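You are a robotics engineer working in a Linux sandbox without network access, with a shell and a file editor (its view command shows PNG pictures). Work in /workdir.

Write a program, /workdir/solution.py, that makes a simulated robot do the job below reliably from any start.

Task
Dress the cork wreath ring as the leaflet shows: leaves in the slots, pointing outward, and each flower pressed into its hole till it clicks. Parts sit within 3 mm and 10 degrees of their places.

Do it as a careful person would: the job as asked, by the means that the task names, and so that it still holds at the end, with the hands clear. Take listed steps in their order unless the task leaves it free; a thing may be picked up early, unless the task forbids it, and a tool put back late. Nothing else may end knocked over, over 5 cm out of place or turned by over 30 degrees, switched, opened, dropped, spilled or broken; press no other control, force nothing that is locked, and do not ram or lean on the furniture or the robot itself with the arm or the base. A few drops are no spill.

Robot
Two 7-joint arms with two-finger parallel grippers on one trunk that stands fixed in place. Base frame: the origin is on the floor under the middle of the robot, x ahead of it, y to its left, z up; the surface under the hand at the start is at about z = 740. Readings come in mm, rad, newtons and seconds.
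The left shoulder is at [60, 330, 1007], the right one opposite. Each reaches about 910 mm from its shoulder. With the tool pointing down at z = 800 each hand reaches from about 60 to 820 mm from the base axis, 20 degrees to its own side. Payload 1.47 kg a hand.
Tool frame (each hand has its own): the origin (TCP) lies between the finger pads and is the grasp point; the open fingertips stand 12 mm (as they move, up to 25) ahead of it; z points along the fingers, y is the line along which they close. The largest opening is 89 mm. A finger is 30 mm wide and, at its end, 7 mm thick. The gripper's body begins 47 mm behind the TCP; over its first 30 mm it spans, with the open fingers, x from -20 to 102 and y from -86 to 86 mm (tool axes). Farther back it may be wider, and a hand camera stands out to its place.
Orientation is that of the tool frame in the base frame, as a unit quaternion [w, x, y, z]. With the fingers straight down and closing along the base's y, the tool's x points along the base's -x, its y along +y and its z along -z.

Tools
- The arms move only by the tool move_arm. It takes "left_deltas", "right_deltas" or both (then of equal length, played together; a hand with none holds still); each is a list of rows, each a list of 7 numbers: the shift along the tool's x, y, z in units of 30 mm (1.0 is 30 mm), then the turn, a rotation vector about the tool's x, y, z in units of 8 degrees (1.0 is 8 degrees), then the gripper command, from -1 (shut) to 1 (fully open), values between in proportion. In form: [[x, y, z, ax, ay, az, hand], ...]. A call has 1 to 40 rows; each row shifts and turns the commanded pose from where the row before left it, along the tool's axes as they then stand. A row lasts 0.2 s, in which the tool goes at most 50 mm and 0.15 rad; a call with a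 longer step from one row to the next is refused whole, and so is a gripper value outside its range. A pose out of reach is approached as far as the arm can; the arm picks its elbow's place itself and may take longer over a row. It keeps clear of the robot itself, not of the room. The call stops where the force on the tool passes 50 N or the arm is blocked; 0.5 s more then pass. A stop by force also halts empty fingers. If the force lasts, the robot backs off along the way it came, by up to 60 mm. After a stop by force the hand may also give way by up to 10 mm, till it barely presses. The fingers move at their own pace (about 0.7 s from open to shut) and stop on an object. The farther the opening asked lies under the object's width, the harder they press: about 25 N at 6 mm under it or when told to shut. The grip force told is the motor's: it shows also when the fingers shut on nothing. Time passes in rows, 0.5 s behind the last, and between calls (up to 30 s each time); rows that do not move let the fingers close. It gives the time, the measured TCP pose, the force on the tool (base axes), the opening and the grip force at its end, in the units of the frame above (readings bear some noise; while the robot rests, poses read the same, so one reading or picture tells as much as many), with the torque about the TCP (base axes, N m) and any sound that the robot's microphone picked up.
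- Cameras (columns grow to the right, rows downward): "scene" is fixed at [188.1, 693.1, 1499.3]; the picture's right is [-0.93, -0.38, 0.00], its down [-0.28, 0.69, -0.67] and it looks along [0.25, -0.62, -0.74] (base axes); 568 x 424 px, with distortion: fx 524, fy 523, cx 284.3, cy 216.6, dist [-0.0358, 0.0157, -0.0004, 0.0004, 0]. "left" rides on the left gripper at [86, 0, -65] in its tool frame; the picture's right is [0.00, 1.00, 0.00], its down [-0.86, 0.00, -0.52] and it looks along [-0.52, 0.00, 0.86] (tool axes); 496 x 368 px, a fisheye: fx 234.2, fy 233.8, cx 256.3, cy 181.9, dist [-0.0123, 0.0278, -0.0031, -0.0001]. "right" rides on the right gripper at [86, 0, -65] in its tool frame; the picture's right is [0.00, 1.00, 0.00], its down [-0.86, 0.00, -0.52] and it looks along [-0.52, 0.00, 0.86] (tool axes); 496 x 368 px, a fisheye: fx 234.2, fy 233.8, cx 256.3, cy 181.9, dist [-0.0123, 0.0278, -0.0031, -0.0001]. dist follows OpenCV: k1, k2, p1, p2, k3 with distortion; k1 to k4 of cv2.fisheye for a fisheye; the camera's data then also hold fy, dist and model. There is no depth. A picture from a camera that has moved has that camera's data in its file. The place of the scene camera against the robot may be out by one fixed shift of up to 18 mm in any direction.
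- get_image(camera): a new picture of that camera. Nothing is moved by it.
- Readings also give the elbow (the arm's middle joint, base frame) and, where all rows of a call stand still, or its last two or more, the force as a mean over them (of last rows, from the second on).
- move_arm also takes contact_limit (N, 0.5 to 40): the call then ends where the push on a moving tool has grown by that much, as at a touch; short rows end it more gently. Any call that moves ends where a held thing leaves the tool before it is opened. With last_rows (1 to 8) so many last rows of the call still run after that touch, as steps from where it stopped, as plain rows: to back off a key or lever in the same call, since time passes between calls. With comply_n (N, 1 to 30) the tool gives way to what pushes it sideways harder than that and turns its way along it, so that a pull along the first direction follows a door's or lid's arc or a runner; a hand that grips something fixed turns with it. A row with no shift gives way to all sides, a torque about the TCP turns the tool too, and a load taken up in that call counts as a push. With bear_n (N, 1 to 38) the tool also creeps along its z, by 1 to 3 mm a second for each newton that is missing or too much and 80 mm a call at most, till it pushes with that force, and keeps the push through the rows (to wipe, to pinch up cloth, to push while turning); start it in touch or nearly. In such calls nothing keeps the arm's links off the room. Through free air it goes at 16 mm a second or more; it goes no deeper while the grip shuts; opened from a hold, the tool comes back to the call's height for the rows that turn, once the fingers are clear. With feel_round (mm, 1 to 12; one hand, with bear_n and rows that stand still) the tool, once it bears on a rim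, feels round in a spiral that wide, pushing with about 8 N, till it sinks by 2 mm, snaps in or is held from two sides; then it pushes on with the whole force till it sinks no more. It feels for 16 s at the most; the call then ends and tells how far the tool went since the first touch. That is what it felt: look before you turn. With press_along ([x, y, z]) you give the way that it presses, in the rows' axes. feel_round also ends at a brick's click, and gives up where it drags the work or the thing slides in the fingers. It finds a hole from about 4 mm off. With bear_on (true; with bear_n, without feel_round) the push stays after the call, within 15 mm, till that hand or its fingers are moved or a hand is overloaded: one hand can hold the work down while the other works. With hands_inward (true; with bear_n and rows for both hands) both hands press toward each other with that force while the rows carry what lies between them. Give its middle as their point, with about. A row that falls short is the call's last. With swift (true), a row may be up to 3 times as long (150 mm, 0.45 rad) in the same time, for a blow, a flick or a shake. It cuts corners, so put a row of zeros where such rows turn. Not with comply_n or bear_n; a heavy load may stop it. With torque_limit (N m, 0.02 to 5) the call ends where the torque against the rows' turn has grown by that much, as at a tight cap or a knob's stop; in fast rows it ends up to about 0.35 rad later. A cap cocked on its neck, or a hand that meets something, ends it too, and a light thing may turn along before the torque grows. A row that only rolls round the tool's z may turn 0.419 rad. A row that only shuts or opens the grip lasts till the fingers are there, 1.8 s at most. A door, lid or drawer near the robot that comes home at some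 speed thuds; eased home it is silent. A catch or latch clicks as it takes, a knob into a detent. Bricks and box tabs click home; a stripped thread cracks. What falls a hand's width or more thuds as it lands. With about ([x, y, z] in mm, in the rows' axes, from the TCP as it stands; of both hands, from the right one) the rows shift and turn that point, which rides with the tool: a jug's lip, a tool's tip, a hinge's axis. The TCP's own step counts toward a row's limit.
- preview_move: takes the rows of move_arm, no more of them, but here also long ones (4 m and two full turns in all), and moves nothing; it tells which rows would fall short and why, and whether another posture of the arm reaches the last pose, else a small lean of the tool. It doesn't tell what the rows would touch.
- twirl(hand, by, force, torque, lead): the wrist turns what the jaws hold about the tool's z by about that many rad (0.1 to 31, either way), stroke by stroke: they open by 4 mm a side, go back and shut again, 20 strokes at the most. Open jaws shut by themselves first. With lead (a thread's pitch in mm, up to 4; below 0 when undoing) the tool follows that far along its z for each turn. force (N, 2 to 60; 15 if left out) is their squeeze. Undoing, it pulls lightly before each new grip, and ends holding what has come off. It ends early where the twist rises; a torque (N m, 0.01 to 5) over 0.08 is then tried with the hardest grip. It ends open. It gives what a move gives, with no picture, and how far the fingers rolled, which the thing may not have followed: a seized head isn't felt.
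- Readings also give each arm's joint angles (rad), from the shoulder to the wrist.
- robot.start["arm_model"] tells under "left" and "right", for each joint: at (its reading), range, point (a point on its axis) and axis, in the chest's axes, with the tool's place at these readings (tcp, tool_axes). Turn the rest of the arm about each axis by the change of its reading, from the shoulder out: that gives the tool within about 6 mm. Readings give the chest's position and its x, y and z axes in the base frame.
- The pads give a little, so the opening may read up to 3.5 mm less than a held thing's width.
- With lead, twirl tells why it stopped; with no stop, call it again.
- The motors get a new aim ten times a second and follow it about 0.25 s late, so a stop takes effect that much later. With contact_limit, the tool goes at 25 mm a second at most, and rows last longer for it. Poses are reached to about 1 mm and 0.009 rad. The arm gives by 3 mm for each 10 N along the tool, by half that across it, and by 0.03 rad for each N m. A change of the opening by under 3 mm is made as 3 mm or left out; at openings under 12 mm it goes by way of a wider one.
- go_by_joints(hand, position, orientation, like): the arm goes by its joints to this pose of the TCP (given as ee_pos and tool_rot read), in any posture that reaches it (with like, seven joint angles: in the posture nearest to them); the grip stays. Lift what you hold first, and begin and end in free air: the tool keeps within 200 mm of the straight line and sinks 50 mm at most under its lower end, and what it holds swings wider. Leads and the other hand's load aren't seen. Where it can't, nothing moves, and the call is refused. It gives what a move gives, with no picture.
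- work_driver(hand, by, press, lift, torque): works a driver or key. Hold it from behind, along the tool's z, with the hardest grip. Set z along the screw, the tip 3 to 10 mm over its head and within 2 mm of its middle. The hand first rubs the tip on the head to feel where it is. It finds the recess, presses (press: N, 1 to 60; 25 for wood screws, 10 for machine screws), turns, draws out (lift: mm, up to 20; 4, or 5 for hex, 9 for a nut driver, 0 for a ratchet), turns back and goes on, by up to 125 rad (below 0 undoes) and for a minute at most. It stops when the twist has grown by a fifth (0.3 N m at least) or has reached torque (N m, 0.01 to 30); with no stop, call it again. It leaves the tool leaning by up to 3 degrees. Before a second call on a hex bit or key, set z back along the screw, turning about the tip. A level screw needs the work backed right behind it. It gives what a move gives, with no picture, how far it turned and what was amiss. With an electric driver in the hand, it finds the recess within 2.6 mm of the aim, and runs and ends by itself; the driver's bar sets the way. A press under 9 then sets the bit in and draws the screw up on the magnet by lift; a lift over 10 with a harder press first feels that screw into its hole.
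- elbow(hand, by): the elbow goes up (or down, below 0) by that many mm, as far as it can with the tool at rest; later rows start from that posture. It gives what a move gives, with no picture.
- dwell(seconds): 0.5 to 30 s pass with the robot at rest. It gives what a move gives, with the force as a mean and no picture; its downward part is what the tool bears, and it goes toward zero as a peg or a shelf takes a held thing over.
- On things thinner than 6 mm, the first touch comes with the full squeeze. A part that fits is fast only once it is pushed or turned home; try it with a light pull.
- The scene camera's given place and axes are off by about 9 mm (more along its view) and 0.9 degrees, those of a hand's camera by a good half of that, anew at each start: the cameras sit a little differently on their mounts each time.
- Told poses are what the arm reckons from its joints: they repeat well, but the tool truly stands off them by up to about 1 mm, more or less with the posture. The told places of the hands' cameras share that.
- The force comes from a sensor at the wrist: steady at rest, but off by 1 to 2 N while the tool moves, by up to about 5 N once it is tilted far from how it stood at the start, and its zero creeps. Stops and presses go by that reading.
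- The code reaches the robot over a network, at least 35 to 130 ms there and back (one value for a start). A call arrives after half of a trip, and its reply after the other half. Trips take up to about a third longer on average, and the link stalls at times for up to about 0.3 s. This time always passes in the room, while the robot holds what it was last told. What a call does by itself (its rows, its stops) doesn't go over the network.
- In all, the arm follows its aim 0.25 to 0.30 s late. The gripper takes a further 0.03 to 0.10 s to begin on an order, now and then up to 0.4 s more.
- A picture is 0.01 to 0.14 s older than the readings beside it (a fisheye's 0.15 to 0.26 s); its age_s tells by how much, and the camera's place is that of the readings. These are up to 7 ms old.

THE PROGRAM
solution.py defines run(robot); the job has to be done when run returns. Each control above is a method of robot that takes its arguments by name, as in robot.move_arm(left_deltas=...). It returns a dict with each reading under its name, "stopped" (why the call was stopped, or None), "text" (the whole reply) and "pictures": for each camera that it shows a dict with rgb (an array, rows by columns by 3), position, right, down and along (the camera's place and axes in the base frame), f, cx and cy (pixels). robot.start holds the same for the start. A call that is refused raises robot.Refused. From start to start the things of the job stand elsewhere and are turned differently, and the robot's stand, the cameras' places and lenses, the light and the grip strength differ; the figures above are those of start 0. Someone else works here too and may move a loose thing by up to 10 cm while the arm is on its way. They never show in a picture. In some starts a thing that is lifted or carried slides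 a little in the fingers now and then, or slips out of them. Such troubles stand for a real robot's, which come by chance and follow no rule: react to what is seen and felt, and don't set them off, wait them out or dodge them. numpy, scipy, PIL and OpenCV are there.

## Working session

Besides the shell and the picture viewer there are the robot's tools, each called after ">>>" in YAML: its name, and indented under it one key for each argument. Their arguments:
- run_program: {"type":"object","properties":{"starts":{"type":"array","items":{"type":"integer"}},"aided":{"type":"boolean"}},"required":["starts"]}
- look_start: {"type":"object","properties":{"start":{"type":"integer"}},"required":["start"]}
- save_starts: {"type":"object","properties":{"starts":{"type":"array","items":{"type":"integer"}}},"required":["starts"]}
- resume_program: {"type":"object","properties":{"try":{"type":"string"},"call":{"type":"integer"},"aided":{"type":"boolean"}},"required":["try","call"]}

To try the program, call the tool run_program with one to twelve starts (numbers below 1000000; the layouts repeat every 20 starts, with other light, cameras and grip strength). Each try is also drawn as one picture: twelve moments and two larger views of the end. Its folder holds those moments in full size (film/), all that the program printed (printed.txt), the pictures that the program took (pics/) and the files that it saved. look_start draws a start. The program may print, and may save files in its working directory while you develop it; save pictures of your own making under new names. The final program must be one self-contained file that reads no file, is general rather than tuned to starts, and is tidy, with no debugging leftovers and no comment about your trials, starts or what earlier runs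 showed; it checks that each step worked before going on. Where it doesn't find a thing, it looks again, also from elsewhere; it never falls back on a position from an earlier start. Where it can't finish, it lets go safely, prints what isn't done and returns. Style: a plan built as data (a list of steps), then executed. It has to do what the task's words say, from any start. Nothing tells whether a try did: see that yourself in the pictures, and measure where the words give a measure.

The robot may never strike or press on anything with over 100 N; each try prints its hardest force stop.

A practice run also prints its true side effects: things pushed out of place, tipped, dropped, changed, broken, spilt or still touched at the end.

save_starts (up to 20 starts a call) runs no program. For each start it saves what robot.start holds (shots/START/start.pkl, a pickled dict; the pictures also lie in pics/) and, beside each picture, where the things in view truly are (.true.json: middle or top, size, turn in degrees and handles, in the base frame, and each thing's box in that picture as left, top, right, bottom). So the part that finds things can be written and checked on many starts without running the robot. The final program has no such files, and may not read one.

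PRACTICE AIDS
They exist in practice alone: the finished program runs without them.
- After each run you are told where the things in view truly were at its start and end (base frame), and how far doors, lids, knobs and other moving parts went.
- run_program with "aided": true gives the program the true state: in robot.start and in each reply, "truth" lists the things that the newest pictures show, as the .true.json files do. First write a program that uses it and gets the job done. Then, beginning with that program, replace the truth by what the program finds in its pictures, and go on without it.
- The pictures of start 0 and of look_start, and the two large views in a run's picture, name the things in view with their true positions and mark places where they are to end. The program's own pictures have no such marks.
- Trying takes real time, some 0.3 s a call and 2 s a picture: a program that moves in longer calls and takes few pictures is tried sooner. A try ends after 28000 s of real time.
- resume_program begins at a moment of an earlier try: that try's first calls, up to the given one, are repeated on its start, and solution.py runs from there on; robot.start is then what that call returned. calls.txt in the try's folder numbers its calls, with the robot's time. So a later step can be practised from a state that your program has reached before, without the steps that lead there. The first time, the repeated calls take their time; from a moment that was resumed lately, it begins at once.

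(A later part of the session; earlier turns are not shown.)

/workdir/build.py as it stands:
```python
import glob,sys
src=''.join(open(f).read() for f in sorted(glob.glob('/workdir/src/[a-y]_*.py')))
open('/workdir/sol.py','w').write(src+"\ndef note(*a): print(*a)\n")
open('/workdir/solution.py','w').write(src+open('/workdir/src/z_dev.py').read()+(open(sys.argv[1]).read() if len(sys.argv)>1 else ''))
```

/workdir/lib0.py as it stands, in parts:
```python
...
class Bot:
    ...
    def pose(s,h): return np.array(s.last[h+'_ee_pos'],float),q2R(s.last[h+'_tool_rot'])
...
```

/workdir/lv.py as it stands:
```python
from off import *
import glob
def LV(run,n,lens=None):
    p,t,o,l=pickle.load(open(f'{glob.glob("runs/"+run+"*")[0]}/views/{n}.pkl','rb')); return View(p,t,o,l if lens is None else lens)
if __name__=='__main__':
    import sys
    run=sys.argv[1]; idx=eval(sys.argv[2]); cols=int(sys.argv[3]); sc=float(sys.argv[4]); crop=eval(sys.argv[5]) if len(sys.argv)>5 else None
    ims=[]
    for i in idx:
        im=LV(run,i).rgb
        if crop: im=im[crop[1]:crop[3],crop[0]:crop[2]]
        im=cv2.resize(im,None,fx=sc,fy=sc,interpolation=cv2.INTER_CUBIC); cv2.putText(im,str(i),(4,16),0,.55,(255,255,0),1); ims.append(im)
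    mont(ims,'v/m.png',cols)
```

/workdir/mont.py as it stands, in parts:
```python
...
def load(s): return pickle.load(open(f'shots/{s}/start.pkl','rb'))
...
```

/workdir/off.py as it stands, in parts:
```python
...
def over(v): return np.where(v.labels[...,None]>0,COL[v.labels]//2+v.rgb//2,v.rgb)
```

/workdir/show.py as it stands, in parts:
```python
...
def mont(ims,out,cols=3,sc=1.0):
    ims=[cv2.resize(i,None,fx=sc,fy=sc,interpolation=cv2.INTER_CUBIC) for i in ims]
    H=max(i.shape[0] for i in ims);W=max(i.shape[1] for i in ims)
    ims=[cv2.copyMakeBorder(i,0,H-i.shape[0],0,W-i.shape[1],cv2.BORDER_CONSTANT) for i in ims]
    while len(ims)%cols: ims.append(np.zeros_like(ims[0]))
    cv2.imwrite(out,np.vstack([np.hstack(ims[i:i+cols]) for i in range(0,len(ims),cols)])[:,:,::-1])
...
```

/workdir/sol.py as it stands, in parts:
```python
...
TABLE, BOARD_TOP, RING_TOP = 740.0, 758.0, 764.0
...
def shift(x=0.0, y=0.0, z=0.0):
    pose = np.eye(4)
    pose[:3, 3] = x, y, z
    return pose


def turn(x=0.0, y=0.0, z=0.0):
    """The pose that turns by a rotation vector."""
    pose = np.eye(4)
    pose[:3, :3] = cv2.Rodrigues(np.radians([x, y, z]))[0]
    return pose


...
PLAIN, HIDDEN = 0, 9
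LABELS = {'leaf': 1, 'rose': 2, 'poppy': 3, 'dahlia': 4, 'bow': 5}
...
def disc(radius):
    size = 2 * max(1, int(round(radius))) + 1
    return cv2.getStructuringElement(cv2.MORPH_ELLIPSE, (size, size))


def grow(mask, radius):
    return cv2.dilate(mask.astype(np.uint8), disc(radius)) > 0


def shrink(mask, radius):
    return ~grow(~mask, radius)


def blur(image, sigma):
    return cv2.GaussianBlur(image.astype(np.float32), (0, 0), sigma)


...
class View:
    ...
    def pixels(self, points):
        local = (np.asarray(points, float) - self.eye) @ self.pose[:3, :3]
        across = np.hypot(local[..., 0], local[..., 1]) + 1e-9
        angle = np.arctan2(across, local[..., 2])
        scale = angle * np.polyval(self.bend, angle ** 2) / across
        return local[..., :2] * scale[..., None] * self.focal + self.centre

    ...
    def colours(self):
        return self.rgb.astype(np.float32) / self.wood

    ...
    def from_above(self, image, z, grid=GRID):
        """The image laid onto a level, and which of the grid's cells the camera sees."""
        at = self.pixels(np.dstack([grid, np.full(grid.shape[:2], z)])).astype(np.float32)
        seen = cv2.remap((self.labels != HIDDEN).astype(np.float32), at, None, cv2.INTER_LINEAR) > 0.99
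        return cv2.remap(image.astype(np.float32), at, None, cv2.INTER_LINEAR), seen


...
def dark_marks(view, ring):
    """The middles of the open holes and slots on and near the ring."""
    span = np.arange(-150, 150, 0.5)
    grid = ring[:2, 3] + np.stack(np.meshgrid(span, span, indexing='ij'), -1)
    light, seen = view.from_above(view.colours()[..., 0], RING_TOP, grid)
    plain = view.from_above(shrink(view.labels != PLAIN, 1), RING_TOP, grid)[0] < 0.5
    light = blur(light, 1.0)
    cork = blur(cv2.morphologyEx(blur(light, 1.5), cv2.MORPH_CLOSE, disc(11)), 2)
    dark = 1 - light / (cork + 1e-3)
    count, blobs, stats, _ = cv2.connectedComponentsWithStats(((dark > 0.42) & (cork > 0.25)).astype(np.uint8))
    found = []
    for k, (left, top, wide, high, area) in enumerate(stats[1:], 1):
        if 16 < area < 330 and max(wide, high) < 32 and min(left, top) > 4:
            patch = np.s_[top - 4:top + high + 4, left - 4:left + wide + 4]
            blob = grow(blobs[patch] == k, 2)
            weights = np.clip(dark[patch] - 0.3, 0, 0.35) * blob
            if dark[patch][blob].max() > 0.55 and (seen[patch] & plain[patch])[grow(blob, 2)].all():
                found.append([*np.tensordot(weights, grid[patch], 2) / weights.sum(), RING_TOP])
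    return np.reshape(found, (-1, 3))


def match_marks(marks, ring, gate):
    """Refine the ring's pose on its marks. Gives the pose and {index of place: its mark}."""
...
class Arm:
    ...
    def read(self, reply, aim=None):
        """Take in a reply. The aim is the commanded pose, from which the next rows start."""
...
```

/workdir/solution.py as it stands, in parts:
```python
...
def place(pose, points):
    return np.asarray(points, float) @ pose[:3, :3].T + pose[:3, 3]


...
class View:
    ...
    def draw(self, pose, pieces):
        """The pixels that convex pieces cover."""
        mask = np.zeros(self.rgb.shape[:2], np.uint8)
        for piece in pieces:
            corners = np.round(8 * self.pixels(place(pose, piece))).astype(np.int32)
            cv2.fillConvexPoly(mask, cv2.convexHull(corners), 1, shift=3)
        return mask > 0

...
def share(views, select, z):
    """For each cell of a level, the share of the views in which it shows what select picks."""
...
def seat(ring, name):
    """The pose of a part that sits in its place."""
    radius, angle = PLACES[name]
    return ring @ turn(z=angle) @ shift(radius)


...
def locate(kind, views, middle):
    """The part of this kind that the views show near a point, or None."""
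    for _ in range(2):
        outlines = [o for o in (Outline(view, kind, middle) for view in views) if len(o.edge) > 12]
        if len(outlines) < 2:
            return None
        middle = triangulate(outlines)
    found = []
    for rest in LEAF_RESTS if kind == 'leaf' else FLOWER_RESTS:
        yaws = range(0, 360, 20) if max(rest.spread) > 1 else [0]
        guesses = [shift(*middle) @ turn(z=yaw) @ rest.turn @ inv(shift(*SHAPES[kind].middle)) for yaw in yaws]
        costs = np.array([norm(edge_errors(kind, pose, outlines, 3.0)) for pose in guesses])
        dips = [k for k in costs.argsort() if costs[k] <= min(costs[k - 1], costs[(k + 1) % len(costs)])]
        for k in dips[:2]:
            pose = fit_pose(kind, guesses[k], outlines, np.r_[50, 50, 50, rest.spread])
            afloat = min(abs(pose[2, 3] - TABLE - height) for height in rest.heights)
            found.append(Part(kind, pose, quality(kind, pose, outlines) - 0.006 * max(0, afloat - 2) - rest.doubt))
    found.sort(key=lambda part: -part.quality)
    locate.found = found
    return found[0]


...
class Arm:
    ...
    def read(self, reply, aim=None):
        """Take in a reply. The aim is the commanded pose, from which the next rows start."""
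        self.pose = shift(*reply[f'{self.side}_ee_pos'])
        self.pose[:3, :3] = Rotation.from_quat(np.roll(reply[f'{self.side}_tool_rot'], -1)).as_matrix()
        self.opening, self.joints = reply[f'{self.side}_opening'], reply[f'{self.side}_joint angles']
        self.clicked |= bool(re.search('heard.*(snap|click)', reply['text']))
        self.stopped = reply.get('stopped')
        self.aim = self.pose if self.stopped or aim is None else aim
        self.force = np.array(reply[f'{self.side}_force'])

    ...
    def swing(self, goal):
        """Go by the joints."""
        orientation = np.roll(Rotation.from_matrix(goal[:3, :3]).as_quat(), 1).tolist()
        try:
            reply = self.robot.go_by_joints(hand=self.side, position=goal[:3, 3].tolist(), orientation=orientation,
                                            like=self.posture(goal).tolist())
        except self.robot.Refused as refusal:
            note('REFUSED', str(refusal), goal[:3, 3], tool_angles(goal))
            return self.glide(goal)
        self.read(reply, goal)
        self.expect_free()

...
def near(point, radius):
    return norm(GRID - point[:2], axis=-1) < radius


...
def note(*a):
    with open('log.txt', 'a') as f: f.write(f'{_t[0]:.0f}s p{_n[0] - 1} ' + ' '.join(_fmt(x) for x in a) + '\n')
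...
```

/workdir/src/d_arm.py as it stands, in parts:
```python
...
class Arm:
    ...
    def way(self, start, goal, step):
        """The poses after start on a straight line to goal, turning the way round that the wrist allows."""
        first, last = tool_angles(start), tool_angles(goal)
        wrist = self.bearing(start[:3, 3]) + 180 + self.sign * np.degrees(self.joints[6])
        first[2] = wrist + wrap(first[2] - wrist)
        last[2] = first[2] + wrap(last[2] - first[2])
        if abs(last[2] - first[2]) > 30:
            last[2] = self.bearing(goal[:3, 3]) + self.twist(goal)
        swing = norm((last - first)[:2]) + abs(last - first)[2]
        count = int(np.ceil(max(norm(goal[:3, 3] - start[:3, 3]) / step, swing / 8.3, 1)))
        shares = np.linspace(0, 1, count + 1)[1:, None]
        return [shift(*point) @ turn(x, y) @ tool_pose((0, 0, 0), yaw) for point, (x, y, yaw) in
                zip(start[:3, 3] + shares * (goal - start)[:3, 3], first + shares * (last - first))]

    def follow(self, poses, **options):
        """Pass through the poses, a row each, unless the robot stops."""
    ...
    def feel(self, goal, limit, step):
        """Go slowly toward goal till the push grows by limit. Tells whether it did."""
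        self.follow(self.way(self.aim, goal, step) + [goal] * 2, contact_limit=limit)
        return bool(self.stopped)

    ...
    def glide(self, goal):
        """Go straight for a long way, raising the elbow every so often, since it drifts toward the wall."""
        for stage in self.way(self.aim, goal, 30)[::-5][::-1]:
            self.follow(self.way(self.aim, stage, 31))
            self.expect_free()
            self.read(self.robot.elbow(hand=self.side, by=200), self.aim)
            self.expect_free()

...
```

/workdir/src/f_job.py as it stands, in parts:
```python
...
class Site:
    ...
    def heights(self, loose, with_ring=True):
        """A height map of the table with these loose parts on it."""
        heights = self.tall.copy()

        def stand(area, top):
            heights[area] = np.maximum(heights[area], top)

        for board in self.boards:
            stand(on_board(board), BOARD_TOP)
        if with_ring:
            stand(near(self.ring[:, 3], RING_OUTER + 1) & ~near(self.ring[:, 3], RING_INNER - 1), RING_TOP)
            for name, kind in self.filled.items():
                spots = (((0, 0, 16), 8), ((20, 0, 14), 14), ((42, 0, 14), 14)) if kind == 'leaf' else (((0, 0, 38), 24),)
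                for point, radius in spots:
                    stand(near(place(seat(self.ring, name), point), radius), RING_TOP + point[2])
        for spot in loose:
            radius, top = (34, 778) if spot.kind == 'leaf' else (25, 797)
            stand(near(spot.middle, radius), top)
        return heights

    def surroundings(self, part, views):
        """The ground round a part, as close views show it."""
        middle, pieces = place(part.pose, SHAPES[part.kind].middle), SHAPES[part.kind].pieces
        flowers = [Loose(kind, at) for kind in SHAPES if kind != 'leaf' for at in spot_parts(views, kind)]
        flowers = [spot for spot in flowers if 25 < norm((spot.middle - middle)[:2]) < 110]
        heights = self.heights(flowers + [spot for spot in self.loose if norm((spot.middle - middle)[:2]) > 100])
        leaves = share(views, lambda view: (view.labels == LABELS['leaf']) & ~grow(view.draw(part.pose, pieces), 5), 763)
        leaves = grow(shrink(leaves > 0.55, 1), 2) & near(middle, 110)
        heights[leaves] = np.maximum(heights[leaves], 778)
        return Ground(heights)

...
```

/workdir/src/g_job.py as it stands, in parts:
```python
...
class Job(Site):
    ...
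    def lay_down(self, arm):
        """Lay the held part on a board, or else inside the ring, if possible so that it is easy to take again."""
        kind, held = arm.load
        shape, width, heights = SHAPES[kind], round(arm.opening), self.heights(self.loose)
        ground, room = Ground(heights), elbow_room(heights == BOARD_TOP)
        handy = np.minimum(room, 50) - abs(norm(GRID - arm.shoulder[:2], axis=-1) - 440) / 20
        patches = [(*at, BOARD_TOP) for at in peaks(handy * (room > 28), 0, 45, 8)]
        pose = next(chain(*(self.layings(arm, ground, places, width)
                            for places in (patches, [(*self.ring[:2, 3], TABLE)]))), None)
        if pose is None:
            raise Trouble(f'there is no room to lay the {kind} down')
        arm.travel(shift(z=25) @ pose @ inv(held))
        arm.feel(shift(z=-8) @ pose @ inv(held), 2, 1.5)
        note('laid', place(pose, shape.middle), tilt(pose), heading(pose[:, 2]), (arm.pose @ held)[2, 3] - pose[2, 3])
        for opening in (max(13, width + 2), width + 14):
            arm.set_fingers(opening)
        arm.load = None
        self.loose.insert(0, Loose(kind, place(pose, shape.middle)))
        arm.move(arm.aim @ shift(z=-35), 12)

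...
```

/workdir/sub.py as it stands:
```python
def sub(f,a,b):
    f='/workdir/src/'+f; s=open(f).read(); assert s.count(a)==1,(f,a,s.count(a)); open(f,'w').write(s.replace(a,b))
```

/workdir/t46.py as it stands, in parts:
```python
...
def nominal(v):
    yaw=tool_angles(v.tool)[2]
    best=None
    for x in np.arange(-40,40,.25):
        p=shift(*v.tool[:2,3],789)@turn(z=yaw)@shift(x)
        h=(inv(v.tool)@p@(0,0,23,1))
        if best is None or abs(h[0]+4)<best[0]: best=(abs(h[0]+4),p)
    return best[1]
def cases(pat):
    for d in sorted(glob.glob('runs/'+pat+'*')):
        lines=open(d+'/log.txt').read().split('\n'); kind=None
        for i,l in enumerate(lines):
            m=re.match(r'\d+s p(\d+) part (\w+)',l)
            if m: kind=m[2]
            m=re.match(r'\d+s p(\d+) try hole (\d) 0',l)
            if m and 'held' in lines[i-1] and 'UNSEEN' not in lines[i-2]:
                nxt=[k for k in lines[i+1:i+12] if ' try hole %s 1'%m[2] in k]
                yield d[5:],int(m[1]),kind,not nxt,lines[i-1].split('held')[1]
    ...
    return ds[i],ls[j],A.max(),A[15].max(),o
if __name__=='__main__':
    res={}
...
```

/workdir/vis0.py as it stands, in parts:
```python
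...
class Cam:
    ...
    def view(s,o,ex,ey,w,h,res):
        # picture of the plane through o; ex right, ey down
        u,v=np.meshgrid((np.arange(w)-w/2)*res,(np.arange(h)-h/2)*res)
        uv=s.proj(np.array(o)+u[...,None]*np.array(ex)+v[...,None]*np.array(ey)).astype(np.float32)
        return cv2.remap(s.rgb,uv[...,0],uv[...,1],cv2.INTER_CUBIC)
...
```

```bash
cd /workdir; cat > t52.py <<'E'
from t46 import *
def darkmap(view,at,half=12):
    span = np.arange(-30, 30, 0.5)
    grid = at[:2] + np.stack(np.meshgrid(span, span, indexing='ij'), -1)
    raw, seen = view.from_above(view.colours()[..., 0], RING_TOP, grid)
    light = blur(raw, 1.0)
    cork = blur(cv2.morphologyEx(blur(light, 1.5), cv2.MORPH_CLOSE, disc(11)), 2)
    return 1 - light / (cork + 1e-3),grid
def holeviews(pat):
    for d in sorted(glob.glob('runs/'+pat+'*')):
        lines=open(d+'/log.txt').read().split('\n')
        for i,l in enumerate(lines):
            m=re.match(r'\d+s p(\d+) try hole (\d) 0',l)
            if m and 'UNSEEN' not in lines[i-2]:
                yield d[5:],int(m[1]),int(m[2]),max(int(k.split()[-1]) for k in lines[i:i+40] if ' try hole %s'%m[2] in k)
def guess(v):
    return (nominal(v)@shift(-4,0,-25))[:3,3]
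if __name__=='__main__':
    rows=[]
    for pat in ('025','022'):
      for run,n,h,tries in holeviews(pat):
        v=LV(run,n); at=guess(v); D,G=darkmap(v,at); r=norm(G-at[:2],axis=-1)
        green=grow(v.from_above(v.labels!=0,RING_TOP,G)[0]>.1,4)
        k=np.unravel_index((D*(r<9)*~green).argmax(),D.shape); rest=(r<12)&(norm(G-G[k],axis=-1)>4.5)&~green
        rows.append((D[k],D[rest].max(),tries,run,n))
    a=np.array([r[:3] for r in rows]); print(len(a),'peak',np.percentile(a[:,0],(0,2,10,50)),'other',np.percentile(a[:,1],(50,90,98,100)))
    for lo,hi in((0,.6),(.6,.7),(.7,.8),(.8,1)):
        s=(a[:,0]>lo)&(a[:,0]<=hi); print(lo,hi,s.sum(),(a[s,2]>0).mean())
    print(sorted(rows)[:8])
    ims=[]
    for run,n in [('025_start96',n) for n in (131,133,134,137,184,186,189,205)]+[(r[3],r[4]) for r in sorted(rows)[:4]+sorted(rows)[100:104]]:
        v=LV(run,n); at=guess(v); D,G=darkmap(v,at); r=norm(G-at[:2],axis=-1)
        green=grow(v.from_above(v.labels!=0,RING_TOP,G)[0]>.1,4)
        k=np.unravel_index((D*(r<16)*~green).argmax(),D.shape); c=np.r_[G[k],764]
        px=v.pixels(c).round().astype(int); im=cv2.resize(v.rgb[px[1]-12:px[1]+13,px[0]-12:px[0]+13],None,fx=7,fy=7,interpolation=cv2.INTER_CUBIC)
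        im=np.clip(im*(200/im.max()),0,255).astype(np.uint8)
        cv2.putText(im,f'{n} {D[k]:.2f}',(3,14),0,.5,(255,255,255),1); ims.append(im)
    mont(ims,'v/m.png',8)
E
python3 t52.py
```

```text
208 peak [0.14 0.2  0.37 0.8 ] other [0.2  0.3  0.36 0.44]
0 0.6 47 0.2553191489361702
0.6 0.7 22 0.18181818181818182
0.7 0.8 36 0.2222222222222222
0.8 1 103 0.06796116504854369
[(np.float32(0.13638896), np.float32(0.09062517), 0, '025_start97', 167), (np.float32(0.15272743), np.float32(0.15914875), 0, '025_start90', 123), (np.float32(0.17968124), np.float32(0.13806361), 2, '025_start96', 131), (np.float32(0.18536639), np.float32(0.2441678), 0, '025_start93', 117), (np.float32(0.19903696), np.float32(0.1925987), 0, '025_start93', 136), (np.float32(0.19925022), np.float32(0.1522339), 1, '022_start60', 119), (np.float32(0.20695615), np.float32(0.17768455), 0, '022_start79', 106), (np.float32(0.21059042), np.float32(0.17431033), 1, '025_start90', 172)]
```

View /workdir/v/m.png

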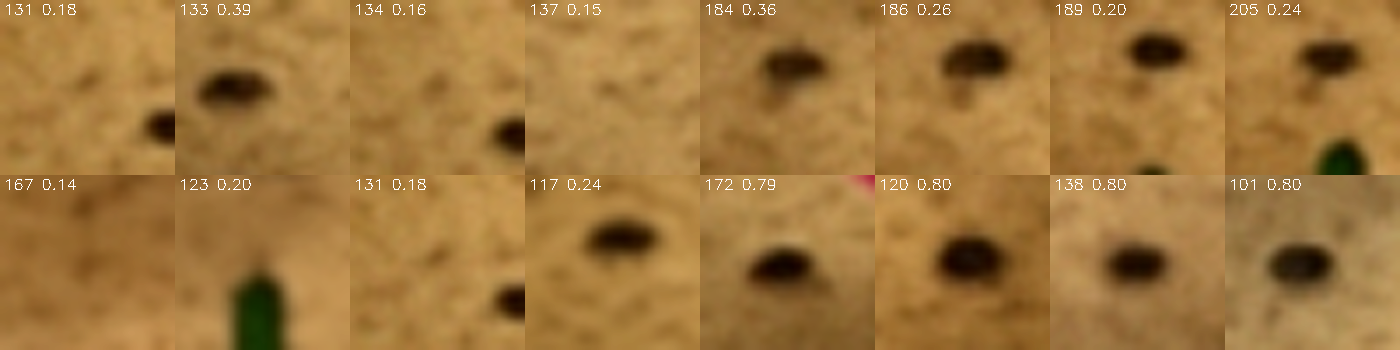

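```bash
cd /workdir; cat > t53.py <<'E'
from t52 import *
ims=[];ims2=[]
for run,n in [('025_start96',n) for n in (131,133,134,137,184,186,189,205)]:
    v=LV(run,n); at=guess(v); D,G=darkmap(v,at); r=norm(G-at[:2],axis=-1)
    k=np.unravel_index((D*(r<12)).argmax(),D.shape); c=np.r_[G[k],764]
    px=v.pixels(c).round().astype(int); w=np.s_[px[1]-12:px[1]+13,px[0]-12:px[0]+13]
    im=cv2.resize(v.rgb[w],None,fx=7,fy=7,interpolation=0); im=np.clip(im*(200/im.max()),0,255).astype(np.uint8)
    cv2.putText(im,f'{n} {D[k]:.2f}',(3,14),0,.5,(255,255,255),1); ims.append(im); ims2.append(cv2.resize(over(v)[w],None,fx=7,fy=7,interpolation=0))
    m=dark_marks(v,shift(490.7,-29.9,764)); print(n,v.wood,norm(m[:,:2]-c[:2],axis=1).min() if len(m) else None)
mont(ims+ims2,'v/m.png',8)
E
python3 t53.py
```

```text
131 [124.  99.  61.] 0.14591352039547026
133 [120.  96.  59.] 0.6798617241142855
134 [119.  94.  59.] 59.027586241798446
137 [122.  97.  60.] 59.01465621964538
184 [106.  84.  50.] 0.4286374584930269
186 [107.  84.  50.] 191.69647259708628
189 [104.  81.  49.] 55.92642289353911
205 [111.  86.  52.] 189.70650483983596
```

View /workdir/v/m.png

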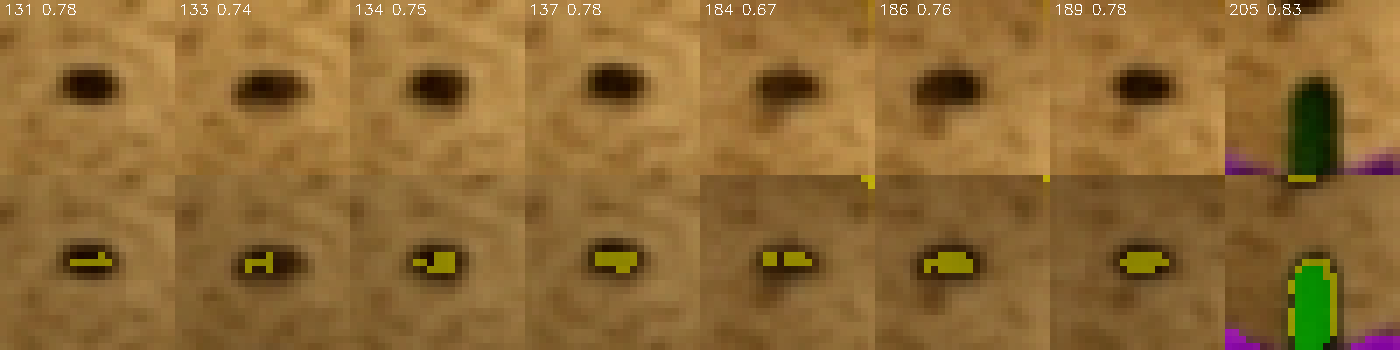

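```bash
cd /workdir; cp sol.py sol_old.py; cat > e1.py <<'E'
from sub import sub
sub('b_view.py','''    plain = view.from_above(shrink(view.labels != PLAIN, 1), RING_TOP, grid)[0] < 0.5
''','''    yellow = view.labels == LABELS['poppy']
    speck = yellow & (blur(yellow, 10) < 0.25)  # cork in deep shade has a poppy's hue
    plain = view.from_above(shrink((view.labels != PLAIN) & ~speck, 1), RING_TOP, grid)[0] < 0.5
''')
E
python3 e1.py; python3 build.py; cat > t54.py <<'E'
from lv import *
import re,sol_old,collections
C=collections.Counter()
for d in sorted(glob.glob('runs/02[25]*')):
    lines=open(d+'/log.txt').read().split('\n'); ring=None
    for i,l in enumerate(lines):
        m=re.match(r'\d+s p(\d+) ring \[(.*?)\] (\S+)',l)
        if m: ring=shift(*np.array(m[2].split(),float),764)@turn(z=float(m[3]))
        m=re.match(r'\d+s p(\d+) (try|UNSEEN True)',l)
        if m and (m[2]!='try' or i%3==0):
            v=LV(d[5:],int(m[1])); a,b=sol_old.dark_marks(v,ring),dark_marks(v,ring)
            ra,pa=match_marks(a,ring,12); rb,pb=match_marks(b,ring,12)
            C[m[2],'marks+',len(b)-len(a),'pairs+',len(pb)-len(pa)]+=1
            if len(pb)==len(pa) and m[2]!='try': print(d,m[1],len(pb),end='; ')
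print(); 
for k in sorted(C): print(k,C[k])
E
python3 t54.py
```

```text
runs/022_start63 162 2; runs/022_start75 148 3; runs/022_start75 149 1; 
('UNSEEN True', 'marks+', 0, 'pairs+', 0) 3
('UNSEEN True', 'marks+', 1, 'pairs+', 1) 36
('try', 'marks+', 0, 'pairs+', 0) 166
('try', 'marks+', 1, 'pairs+', 0) 2
('try', 'marks+', 1, 'pairs+', 1) 4
```

```bash
cd /workdir; grep -n -E ' (1[7-9][0-9]|20[0-9])\.[0-9]' runs/025_start90/calls.txt | cut -c1-220 | head -30; grep -A8 -m1 TROUBLE runs/025_start90/log.txt | cut -c1-140; cat runs/025_start90/stops.txt | cut -c1-250; grep -c REFUSED runs/02[025]*/log.txt | grep -v ':0'; python3 -c "
import pickle;print(pickle.load(open('shots/10/start.pkl','rb'))['arm_model']['left']['range'])"
```

```text
116:116 175.5 s go_by_joints
117:117 176.9 s move_arm
118:118 176.9 s get_image
119:119 179.8 s move_arm
120:120 180.7 s move_arm
121:121 182.3 s move_arm
122:122 183.9 s move_arm
123:123 185.5 s move_arm
124:124 186.4 s elbow
125:125 188.8 s move_arm
126:126 189.7 s elbow
127:127 191.1 s move_arm
128:128 192.0 s elbow
129:129 193.6 s move_arm
130:130 194.5 s elbow
131:131 195.3 s move_arm
132:132 197.1 s move_arm
133:133 198.6 s elbow
134:134 200.2 s move_arm
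135:135 201.5 s elbow
136:136 203.2 s move_arm
137:137 204.5 s elbow
138:138 206.1 s move_arm
139:139 207.2 s elbow
140:140 208.1 s move_arm
141:141 209.0 s elbow
195s p29 TROUBLE put the left arm fell short 
207s p29 REFUSED it found no way there; nothing moved [462.2 423.6 895.0] [15.6 -9.0 -120.0]
215s p29 laid [450.0 402.5 772.1] 18.00 -120.00 -0.98
227s p30 ring [510.6 22.0] 99.35
278s p40 board [505.0 340.0] 0.00 0.75
278s p40 board [505.0 -300.0] 0.00 0.80
278s p40 loose ((l [535.0 290.0] 0) (l [475.0 290.0] 0) (l [535.0 395.0] 0) (l [412.0 290.0] 0) (l [628.0 410.0] 0) (l [425.0 495.0] 0) (l [
298s p43 part leaf [534.7 318.6 758.4] 0.39 -0.00 -90.34 0.99 (0.55 [0.3 -0.0 -90.3])
305s p44 still 0.94 [0.3 -0.0 -90.3] 0.55
796s stopped in row 1 (left hand): the held thing left the tool; the commanded pose is now the measured one | []
runs/022_start63/log.txt:1
runs/025_start84/log.txt:1
runs/025_start90/log.txt:2
[[-3.05433, 3.05433], [-2.02458, 2.05949], [-3.05433, 3.05433], [-0.05236, 3.15905], [-3.05433, 3.05433], [-1.65806, 3.10669], [-3.05433, 3.05433]]
```

```bash
cd /workdir; cat > e1.py <<'E'
from sub import sub
sub('d_arm.py','''        if abs(last[2] - first[2]) > 30:''','''        if abs(last[2] - first[2]) > 30 or norm((goal - start)[:2, 3]) > 100:''')
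sub('d_arm.py','''        for stage in self.way(self.aim, goal, 30)[::-5][::-1]:
            self.follow(self.way(self.aim, stage, 31))
''','''        path = self.way(self.aim, goal, 30)
        for k in range(0, len(path), 5):
            self.follow(self.way(self.aim, path[k], 33) + path[k + 1:k + 5])
''')
sub('g_job.py','''        arm.feel(shift(z=-8) @ pose @ inv(held), 2, 1.5)
''','''        for limit in (2, 4):
            if (arm.pose @ held)[2, 3] > pose[2, 3] + 4:
                arm.feel(shift(z=-8) @ pose @ inv(held), limit, 1.5)
''')
E
python3 e1.py; python3 build.py; grep -E 'try slot|check|held|push' runs/025_start85/log.txt | head -42 | cut -c1-110; grep -h check runs/02[025]*/log.txt | python3 -c "
import sys,re,numpy as np
a=np.array([[float(x) for v in re.findall(r'\[([^\]]*)\]',l) for x in v.split()] for l in sys.stdin]); print(len(a),a.mean(0).round(2),a.std(0).round(2)); print(np.sort(abs(a[:,5]))[-25:])"
```

```text
151s p24 held [-0.5 0.7 0.2] [0.0 -2.0 1.5]
151s p24 try slot 1 0
157s p24   push 3 [-0.1 -0.2 -1.3] [-0.2 0.8 0.2] False
159s p24   push 6 [0.3 -0.5 -1.8] [-0.3 0.6 0.6] False
162s p25 held [0.0 0.4 0.0] [0.0 0.0 -0.0]
162s p25 try slot 1 1
169s p25   push 3 [0.4 0.5 -2.4] [-0.2 1.0 0.3] False
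170s p25   push 6 [-0.1 -0.1 -2.0] [-0.3 0.7 0.6] False
173s p26 held [-2.5 -0.2 -0.1] [-0.0 1.0 -0.0]
173s p26 try slot 1 2
181s p26   push 3 [-1.0 0.2 -10.8] [0.0 -0.1 0.9] False
183s p26   push 5 [-1.0 0.4 -10.8] [-0.3 0.1 0.5] False
185s p26   push 8 [-1.0 0.4 -10.8] [-0.3 0.0 0.6] False
188s p27 check [1.8 0.5 -0.0] [-0.0 -0.0 -0.1] 0.99
240s p32 held [1.1 -0.9 0.1] [0.1 -1.0 6.5]
240s p32 try slot 8 0
247s p32   push 3 [0.8 -0.0 -1.8] [0.5 -0.2 0.8] False
250s p32   push 6 [-0.6 0.2 -9.1] [-1.0 1.5 2.2] False
253s p32   push 5 [0.9 0.1 -13.8] [-0.3 0.2 4.6] False
256s p33 check [1.2 -0.3 -0.0] [0.0 -0.0 4.0] 0.99
299s p38 held [-0.2 1.2 0.3] [0.0 -2.0 1.0]
299s p38 try slot 2 0
305s p38   push 3 [-0.3 0.1 -1.1] [-0.1 0.2 0.4] False
307s p38   push 6 [-0.5 -0.1 -1.2] [-0.4 0.6 0.5] False
310s p39 held [0.2 0.1 0.1] [-0.0 -1.0 0.0]
310s p39 try slot 2 1
316s p39   push 3 [0.2 -0.4 -2.1] [0.0 0.3 0.2] False
318s p39   push 6 [0.3 -0.3 -2.3] [-0.2 0.4 0.2] False
321s p40 held [-2.0 0.1 -0.1] [0.0 1.0 -0.5]
321s p40 try slot 2 2
329s p40   push 3 [-1.1 -0.0 -10.2] [0.1 0.1 0.3] False
330s p40   push 5 [-1.1 -0.0 -10.3] [-0.2 0.3 0.8] False
332s p40   push 8 [-1.2 -0.1 -10.3] [0.1 0.1 0.1] False
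334s p41 check [1.4 0.2 -0.0] [-0.0 0.0 -0.1] 0.99
374s p46 held [0.2 -1.5 0.1] [0.0 -1.0 1.0]
374s p46 try slot 7 0
380s p46   push 3 [-0.1 0.0 -1.1] [-0.3 -0.1 0.1] False
383s p46   push 6 [-0.2 0.2 -8.7] [0.2 -1.0 0.9] False
386s p46   push 5 [-0.3 0.2 -13.5] [0.2 -0.1 0.4] False
389s p47 check [1.0 -0.0 0.0] [0.0 -0.0 -0.7] 1.00
428s p52 held [0.2 1.2 0.4] [0.0 -3.0 1.5]
428s p52 try slot 3 0
287 [ 1.14  0.    0.    0.    0.   -0.15] [0.3  0.27 0.   0.   0.   0.62]
[0.9 0.9 0.9 0.9 1.  1.  1.  1.  1.  1.  1.1 1.1 1.1 1.1 1.1 1.2 1.2 1.2
 1.3 1.3 1.4 1.4 2.8 4.  5.3]
```

```bash
cd /workdir; cat > final.py <<'E'
import glob,re
src=''.join(open(f).read() for f in sorted(glob.glob('/workdir/src/[a-y]_*.py')))
drop=('note(','locate.found','self.force = ')
src=''.join(l for l in src.splitlines(True) if not l.strip().startswith(drop)).replace(' as refusal:',':')
assert 'note(' not in src and '.force' not in src
open('/workdir/solution.py','w').write(src)
compile(src,'solution.py','exec')
E
python3 final.py; wc solution.py; python3 -m pyflakes solution.py 2>&1 | head; awk 'length>120{print FILENAME": "FNR": "length}' solution.py; sed -n '/^def peaks/,/^MARKS/p;/^def calibrate/,/^WAYS/p' solution.py; grep -n -i -E 'start [0-9]|trial|debug|run [0-9]|truth|open\(|pickle' solution.py
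```

```text
 1543  9206 74183 solution.py
python3.13: No module named pyflakes
solution.py: 1111: 122
solution.py: 1125: 121
def peaks(score, least, spacing, most=12):
    """The places where a score map is highest, best first."""
    score, found = score.copy(), []
    while len(found) < most and score.max() > least:
        found.append(GRID[np.unravel_index(score.argmax(), score.shape)])
        score[norm(GRID - found[-1], axis=-1) < spacing] = 0
    return found


# ---------------------------------------------------------------- ring and boards

def edge_field(views, z):
    """Unit vectors that point from dark to bright wherever a level shows an edge."""
    total, looks = np.zeros(GRID.shape, np.float32), np.zeros(GRID.shape[:2], np.float32)
    for view in views:
        light, seen = view.from_above(np.log(view.colours()[..., 0] + 0.1), z)
        slope = np.dstack(np.gradient(blur(light, 0.8)))
        weight = shrink(seen, 2) * trust(view)
        total += slope / (norm(slope, axis=-1, keepdims=True) + 0.02) * weight[..., None]
        looks += weight
    return total / np.maximum(looks, 0.05)[..., None]


def match_outline(field, points, inward):
    """For each cell, how well a bright thing with this outline fits there (1 at best)."""
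    half = int(np.abs(points).max() / CELL) + 2
    kernel = np.zeros((2 * half + 1, 2 * half + 1, 2), np.float32)
    np.add.at(kernel, tuple(np.round(points / CELL).astype(int).T + half), inward / len(points))
    return sum(cv2.filter2D(field[..., k], -1, kernel[..., k], borderType=cv2.BORDER_CONSTANT) for k in (0, 1))


Board = namedtuple('Board', 'pose half')


def find_boards(views):
    """The two boards that the parts come on, as far as they are to be seen."""
    field, steps, boards = edge_field(views, BOARD_TOP), np.linspace(-1, 1, 60), []
    for half, side in zip(BOARD_HALVES, (1, -1)):
        sides = [((s, t, 0), (-s, 0, 0)) for s in (-1, 1) for t in steps]
        sides += [((t, s, 0), (0, -s, 0)) for s in (-1, 1) for t in steps]
        points, inward = np.array(sides).transpose(1, 0, 2)
        best, best_yaw = np.zeros((2,) + GRID.shape[:2])
        for yaw in np.arange(-30, 31, 1.5):
            score = match_outline(field, *(place(turn(z=yaw), p)[:, :2] for p in (points * (*half, 0), inward)))
            best_yaw[score > best] = yaw
            best = np.maximum(best, score)
        for at in peaks(best * (side * GRID[..., 1] > 0), 0.3, 0, 1):
            boards.append(Board(shift(*at, BOARD_TOP) @ turn(z=best_yaw[cell(at)]), half))
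    return boards


def find_ring(views):
    """The ring's rough pose, x toward the bow, or None."""
    out = compass(np.arange(0, 360, 2))
    score = match_outline(edge_field(views, RING_TOP), np.vstack([RING_INNER * out, RING_OUTER * out]),
                          np.vstack([out, -out]))
    blue = share(views, lambda view: view.labels == LABELS['bow'], RING_TOP + 5)
    for centre in peaks(score, 0.3, 100, 2):
        offsets = GRID - centre
        weights = blue * (abs(norm(offsets, axis=-1) - HOLE_RADIUS) < 28)
        along = np.array([weights[norm(offsets - HOLE_RADIUS * way, axis=-1) < 35].sum() for way in out[::5]])
        if along.max() * CELL ** 2 > 60:
            weights = weights * (norm(offsets - HOLE_RADIUS * out[::5][along.argmax()], axis=-1) < 45)
            return shift(*centre, RING_TOP) @ turn(z=heading(np.tensordot(weights, offsets, 2)))
    return None


def seat(ring, name):
    """The pose of a part that sits in its place."""
    radius, angle = PLACES[name]
    return ring @ turn(z=angle) @ shift(radius)


MARKS = np.array([seat(np.eye(4), name)[:3, 3] for name in PLACES])
def calibrate(sightings, ring):
    """Fit a camera's mount and the ring's pose to (view, indices of places, pixels) triples."""
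    spread = np.array([5, 5, 8, 0.7, 0.7, 0.7, 0.01])

    def misfit(x):
        marks, errors = place(ring @ shift(*x[7:9]) @ turn(z=x[9]), MARKS), [0.3 * x[:7] / spread]
        for view, indices, pixels in sightings:
            view.adjust(x[:7])
            errors.append((view.pixels(marks[indices]) - pixels).ravel())
        return np.concatenate(errors)

    x = least_squares(misfit, np.zeros(10), loss='soft_l1', f_scale=0.5, x_scale=np.r_[spread, 5, 5, 2]).x
    return x[:7], ring @ shift(*x[7:9]) @ turn(z=x[9]), np.median(abs(misfit(x)[7:]))


# ---------------------------------------------------------------- leaves and flowers

WAYS = compass(np.arange(0, 360, 6))
```

```bash
cd /workdir; sed -n '1111p;1125p' solution.py; cat > e1.py <<'E'
from sub import sub
sub('f_job.py','''                spots = (((0, 0, 16), 8), ((20, 0, 14), 14), ((42, 0, 14), 14)) if kind == 'leaf' else (((0, 0, 38), 24),)
                for point, radius in spots:
                    stand(near(place(seat(self.ring, name), point), radius), RING_TOP + point[2])
''','''                for x, radius, top in ((0, 8, 16), (20, 14, 14), (42, 14, 14)) if kind == 'leaf' else [(0, 24, 38)]:
                    stand(near(place(seat(self.ring, name), (x, 0, 0)), radius), RING_TOP + top)
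''')
sub('f_job.py','''        leaves = share(views, lambda view: (view.labels == LABELS['leaf']) & ~grow(view.draw(part.pose, pieces), 5), 763)
        leaves = grow(shrink(leaves > 0.55, 1), 2) & near(middle, 110)
''','''
        def other_leaves(view):
            return (view.labels == LABELS['leaf']) & ~grow(view.draw(part.pose, pieces), 5)

        leaves = grow(shrink(share(views, other_leaves, 763) > 0.55, 1), 2) & near(middle, 110)
''')
E
python3 e1.py; python3 build.py
```

```text
                spots = (((0, 0, 16), 8), ((20, 0, 14), 14), ((42, 0, 14), 14)) if kind == 'leaf' else (((0, 0, 38), 24),)
        leaves = share(views, lambda view: (view.labels == LABELS['leaf']) & ~grow(view.draw(part.pose, pieces), 5), 763)
```

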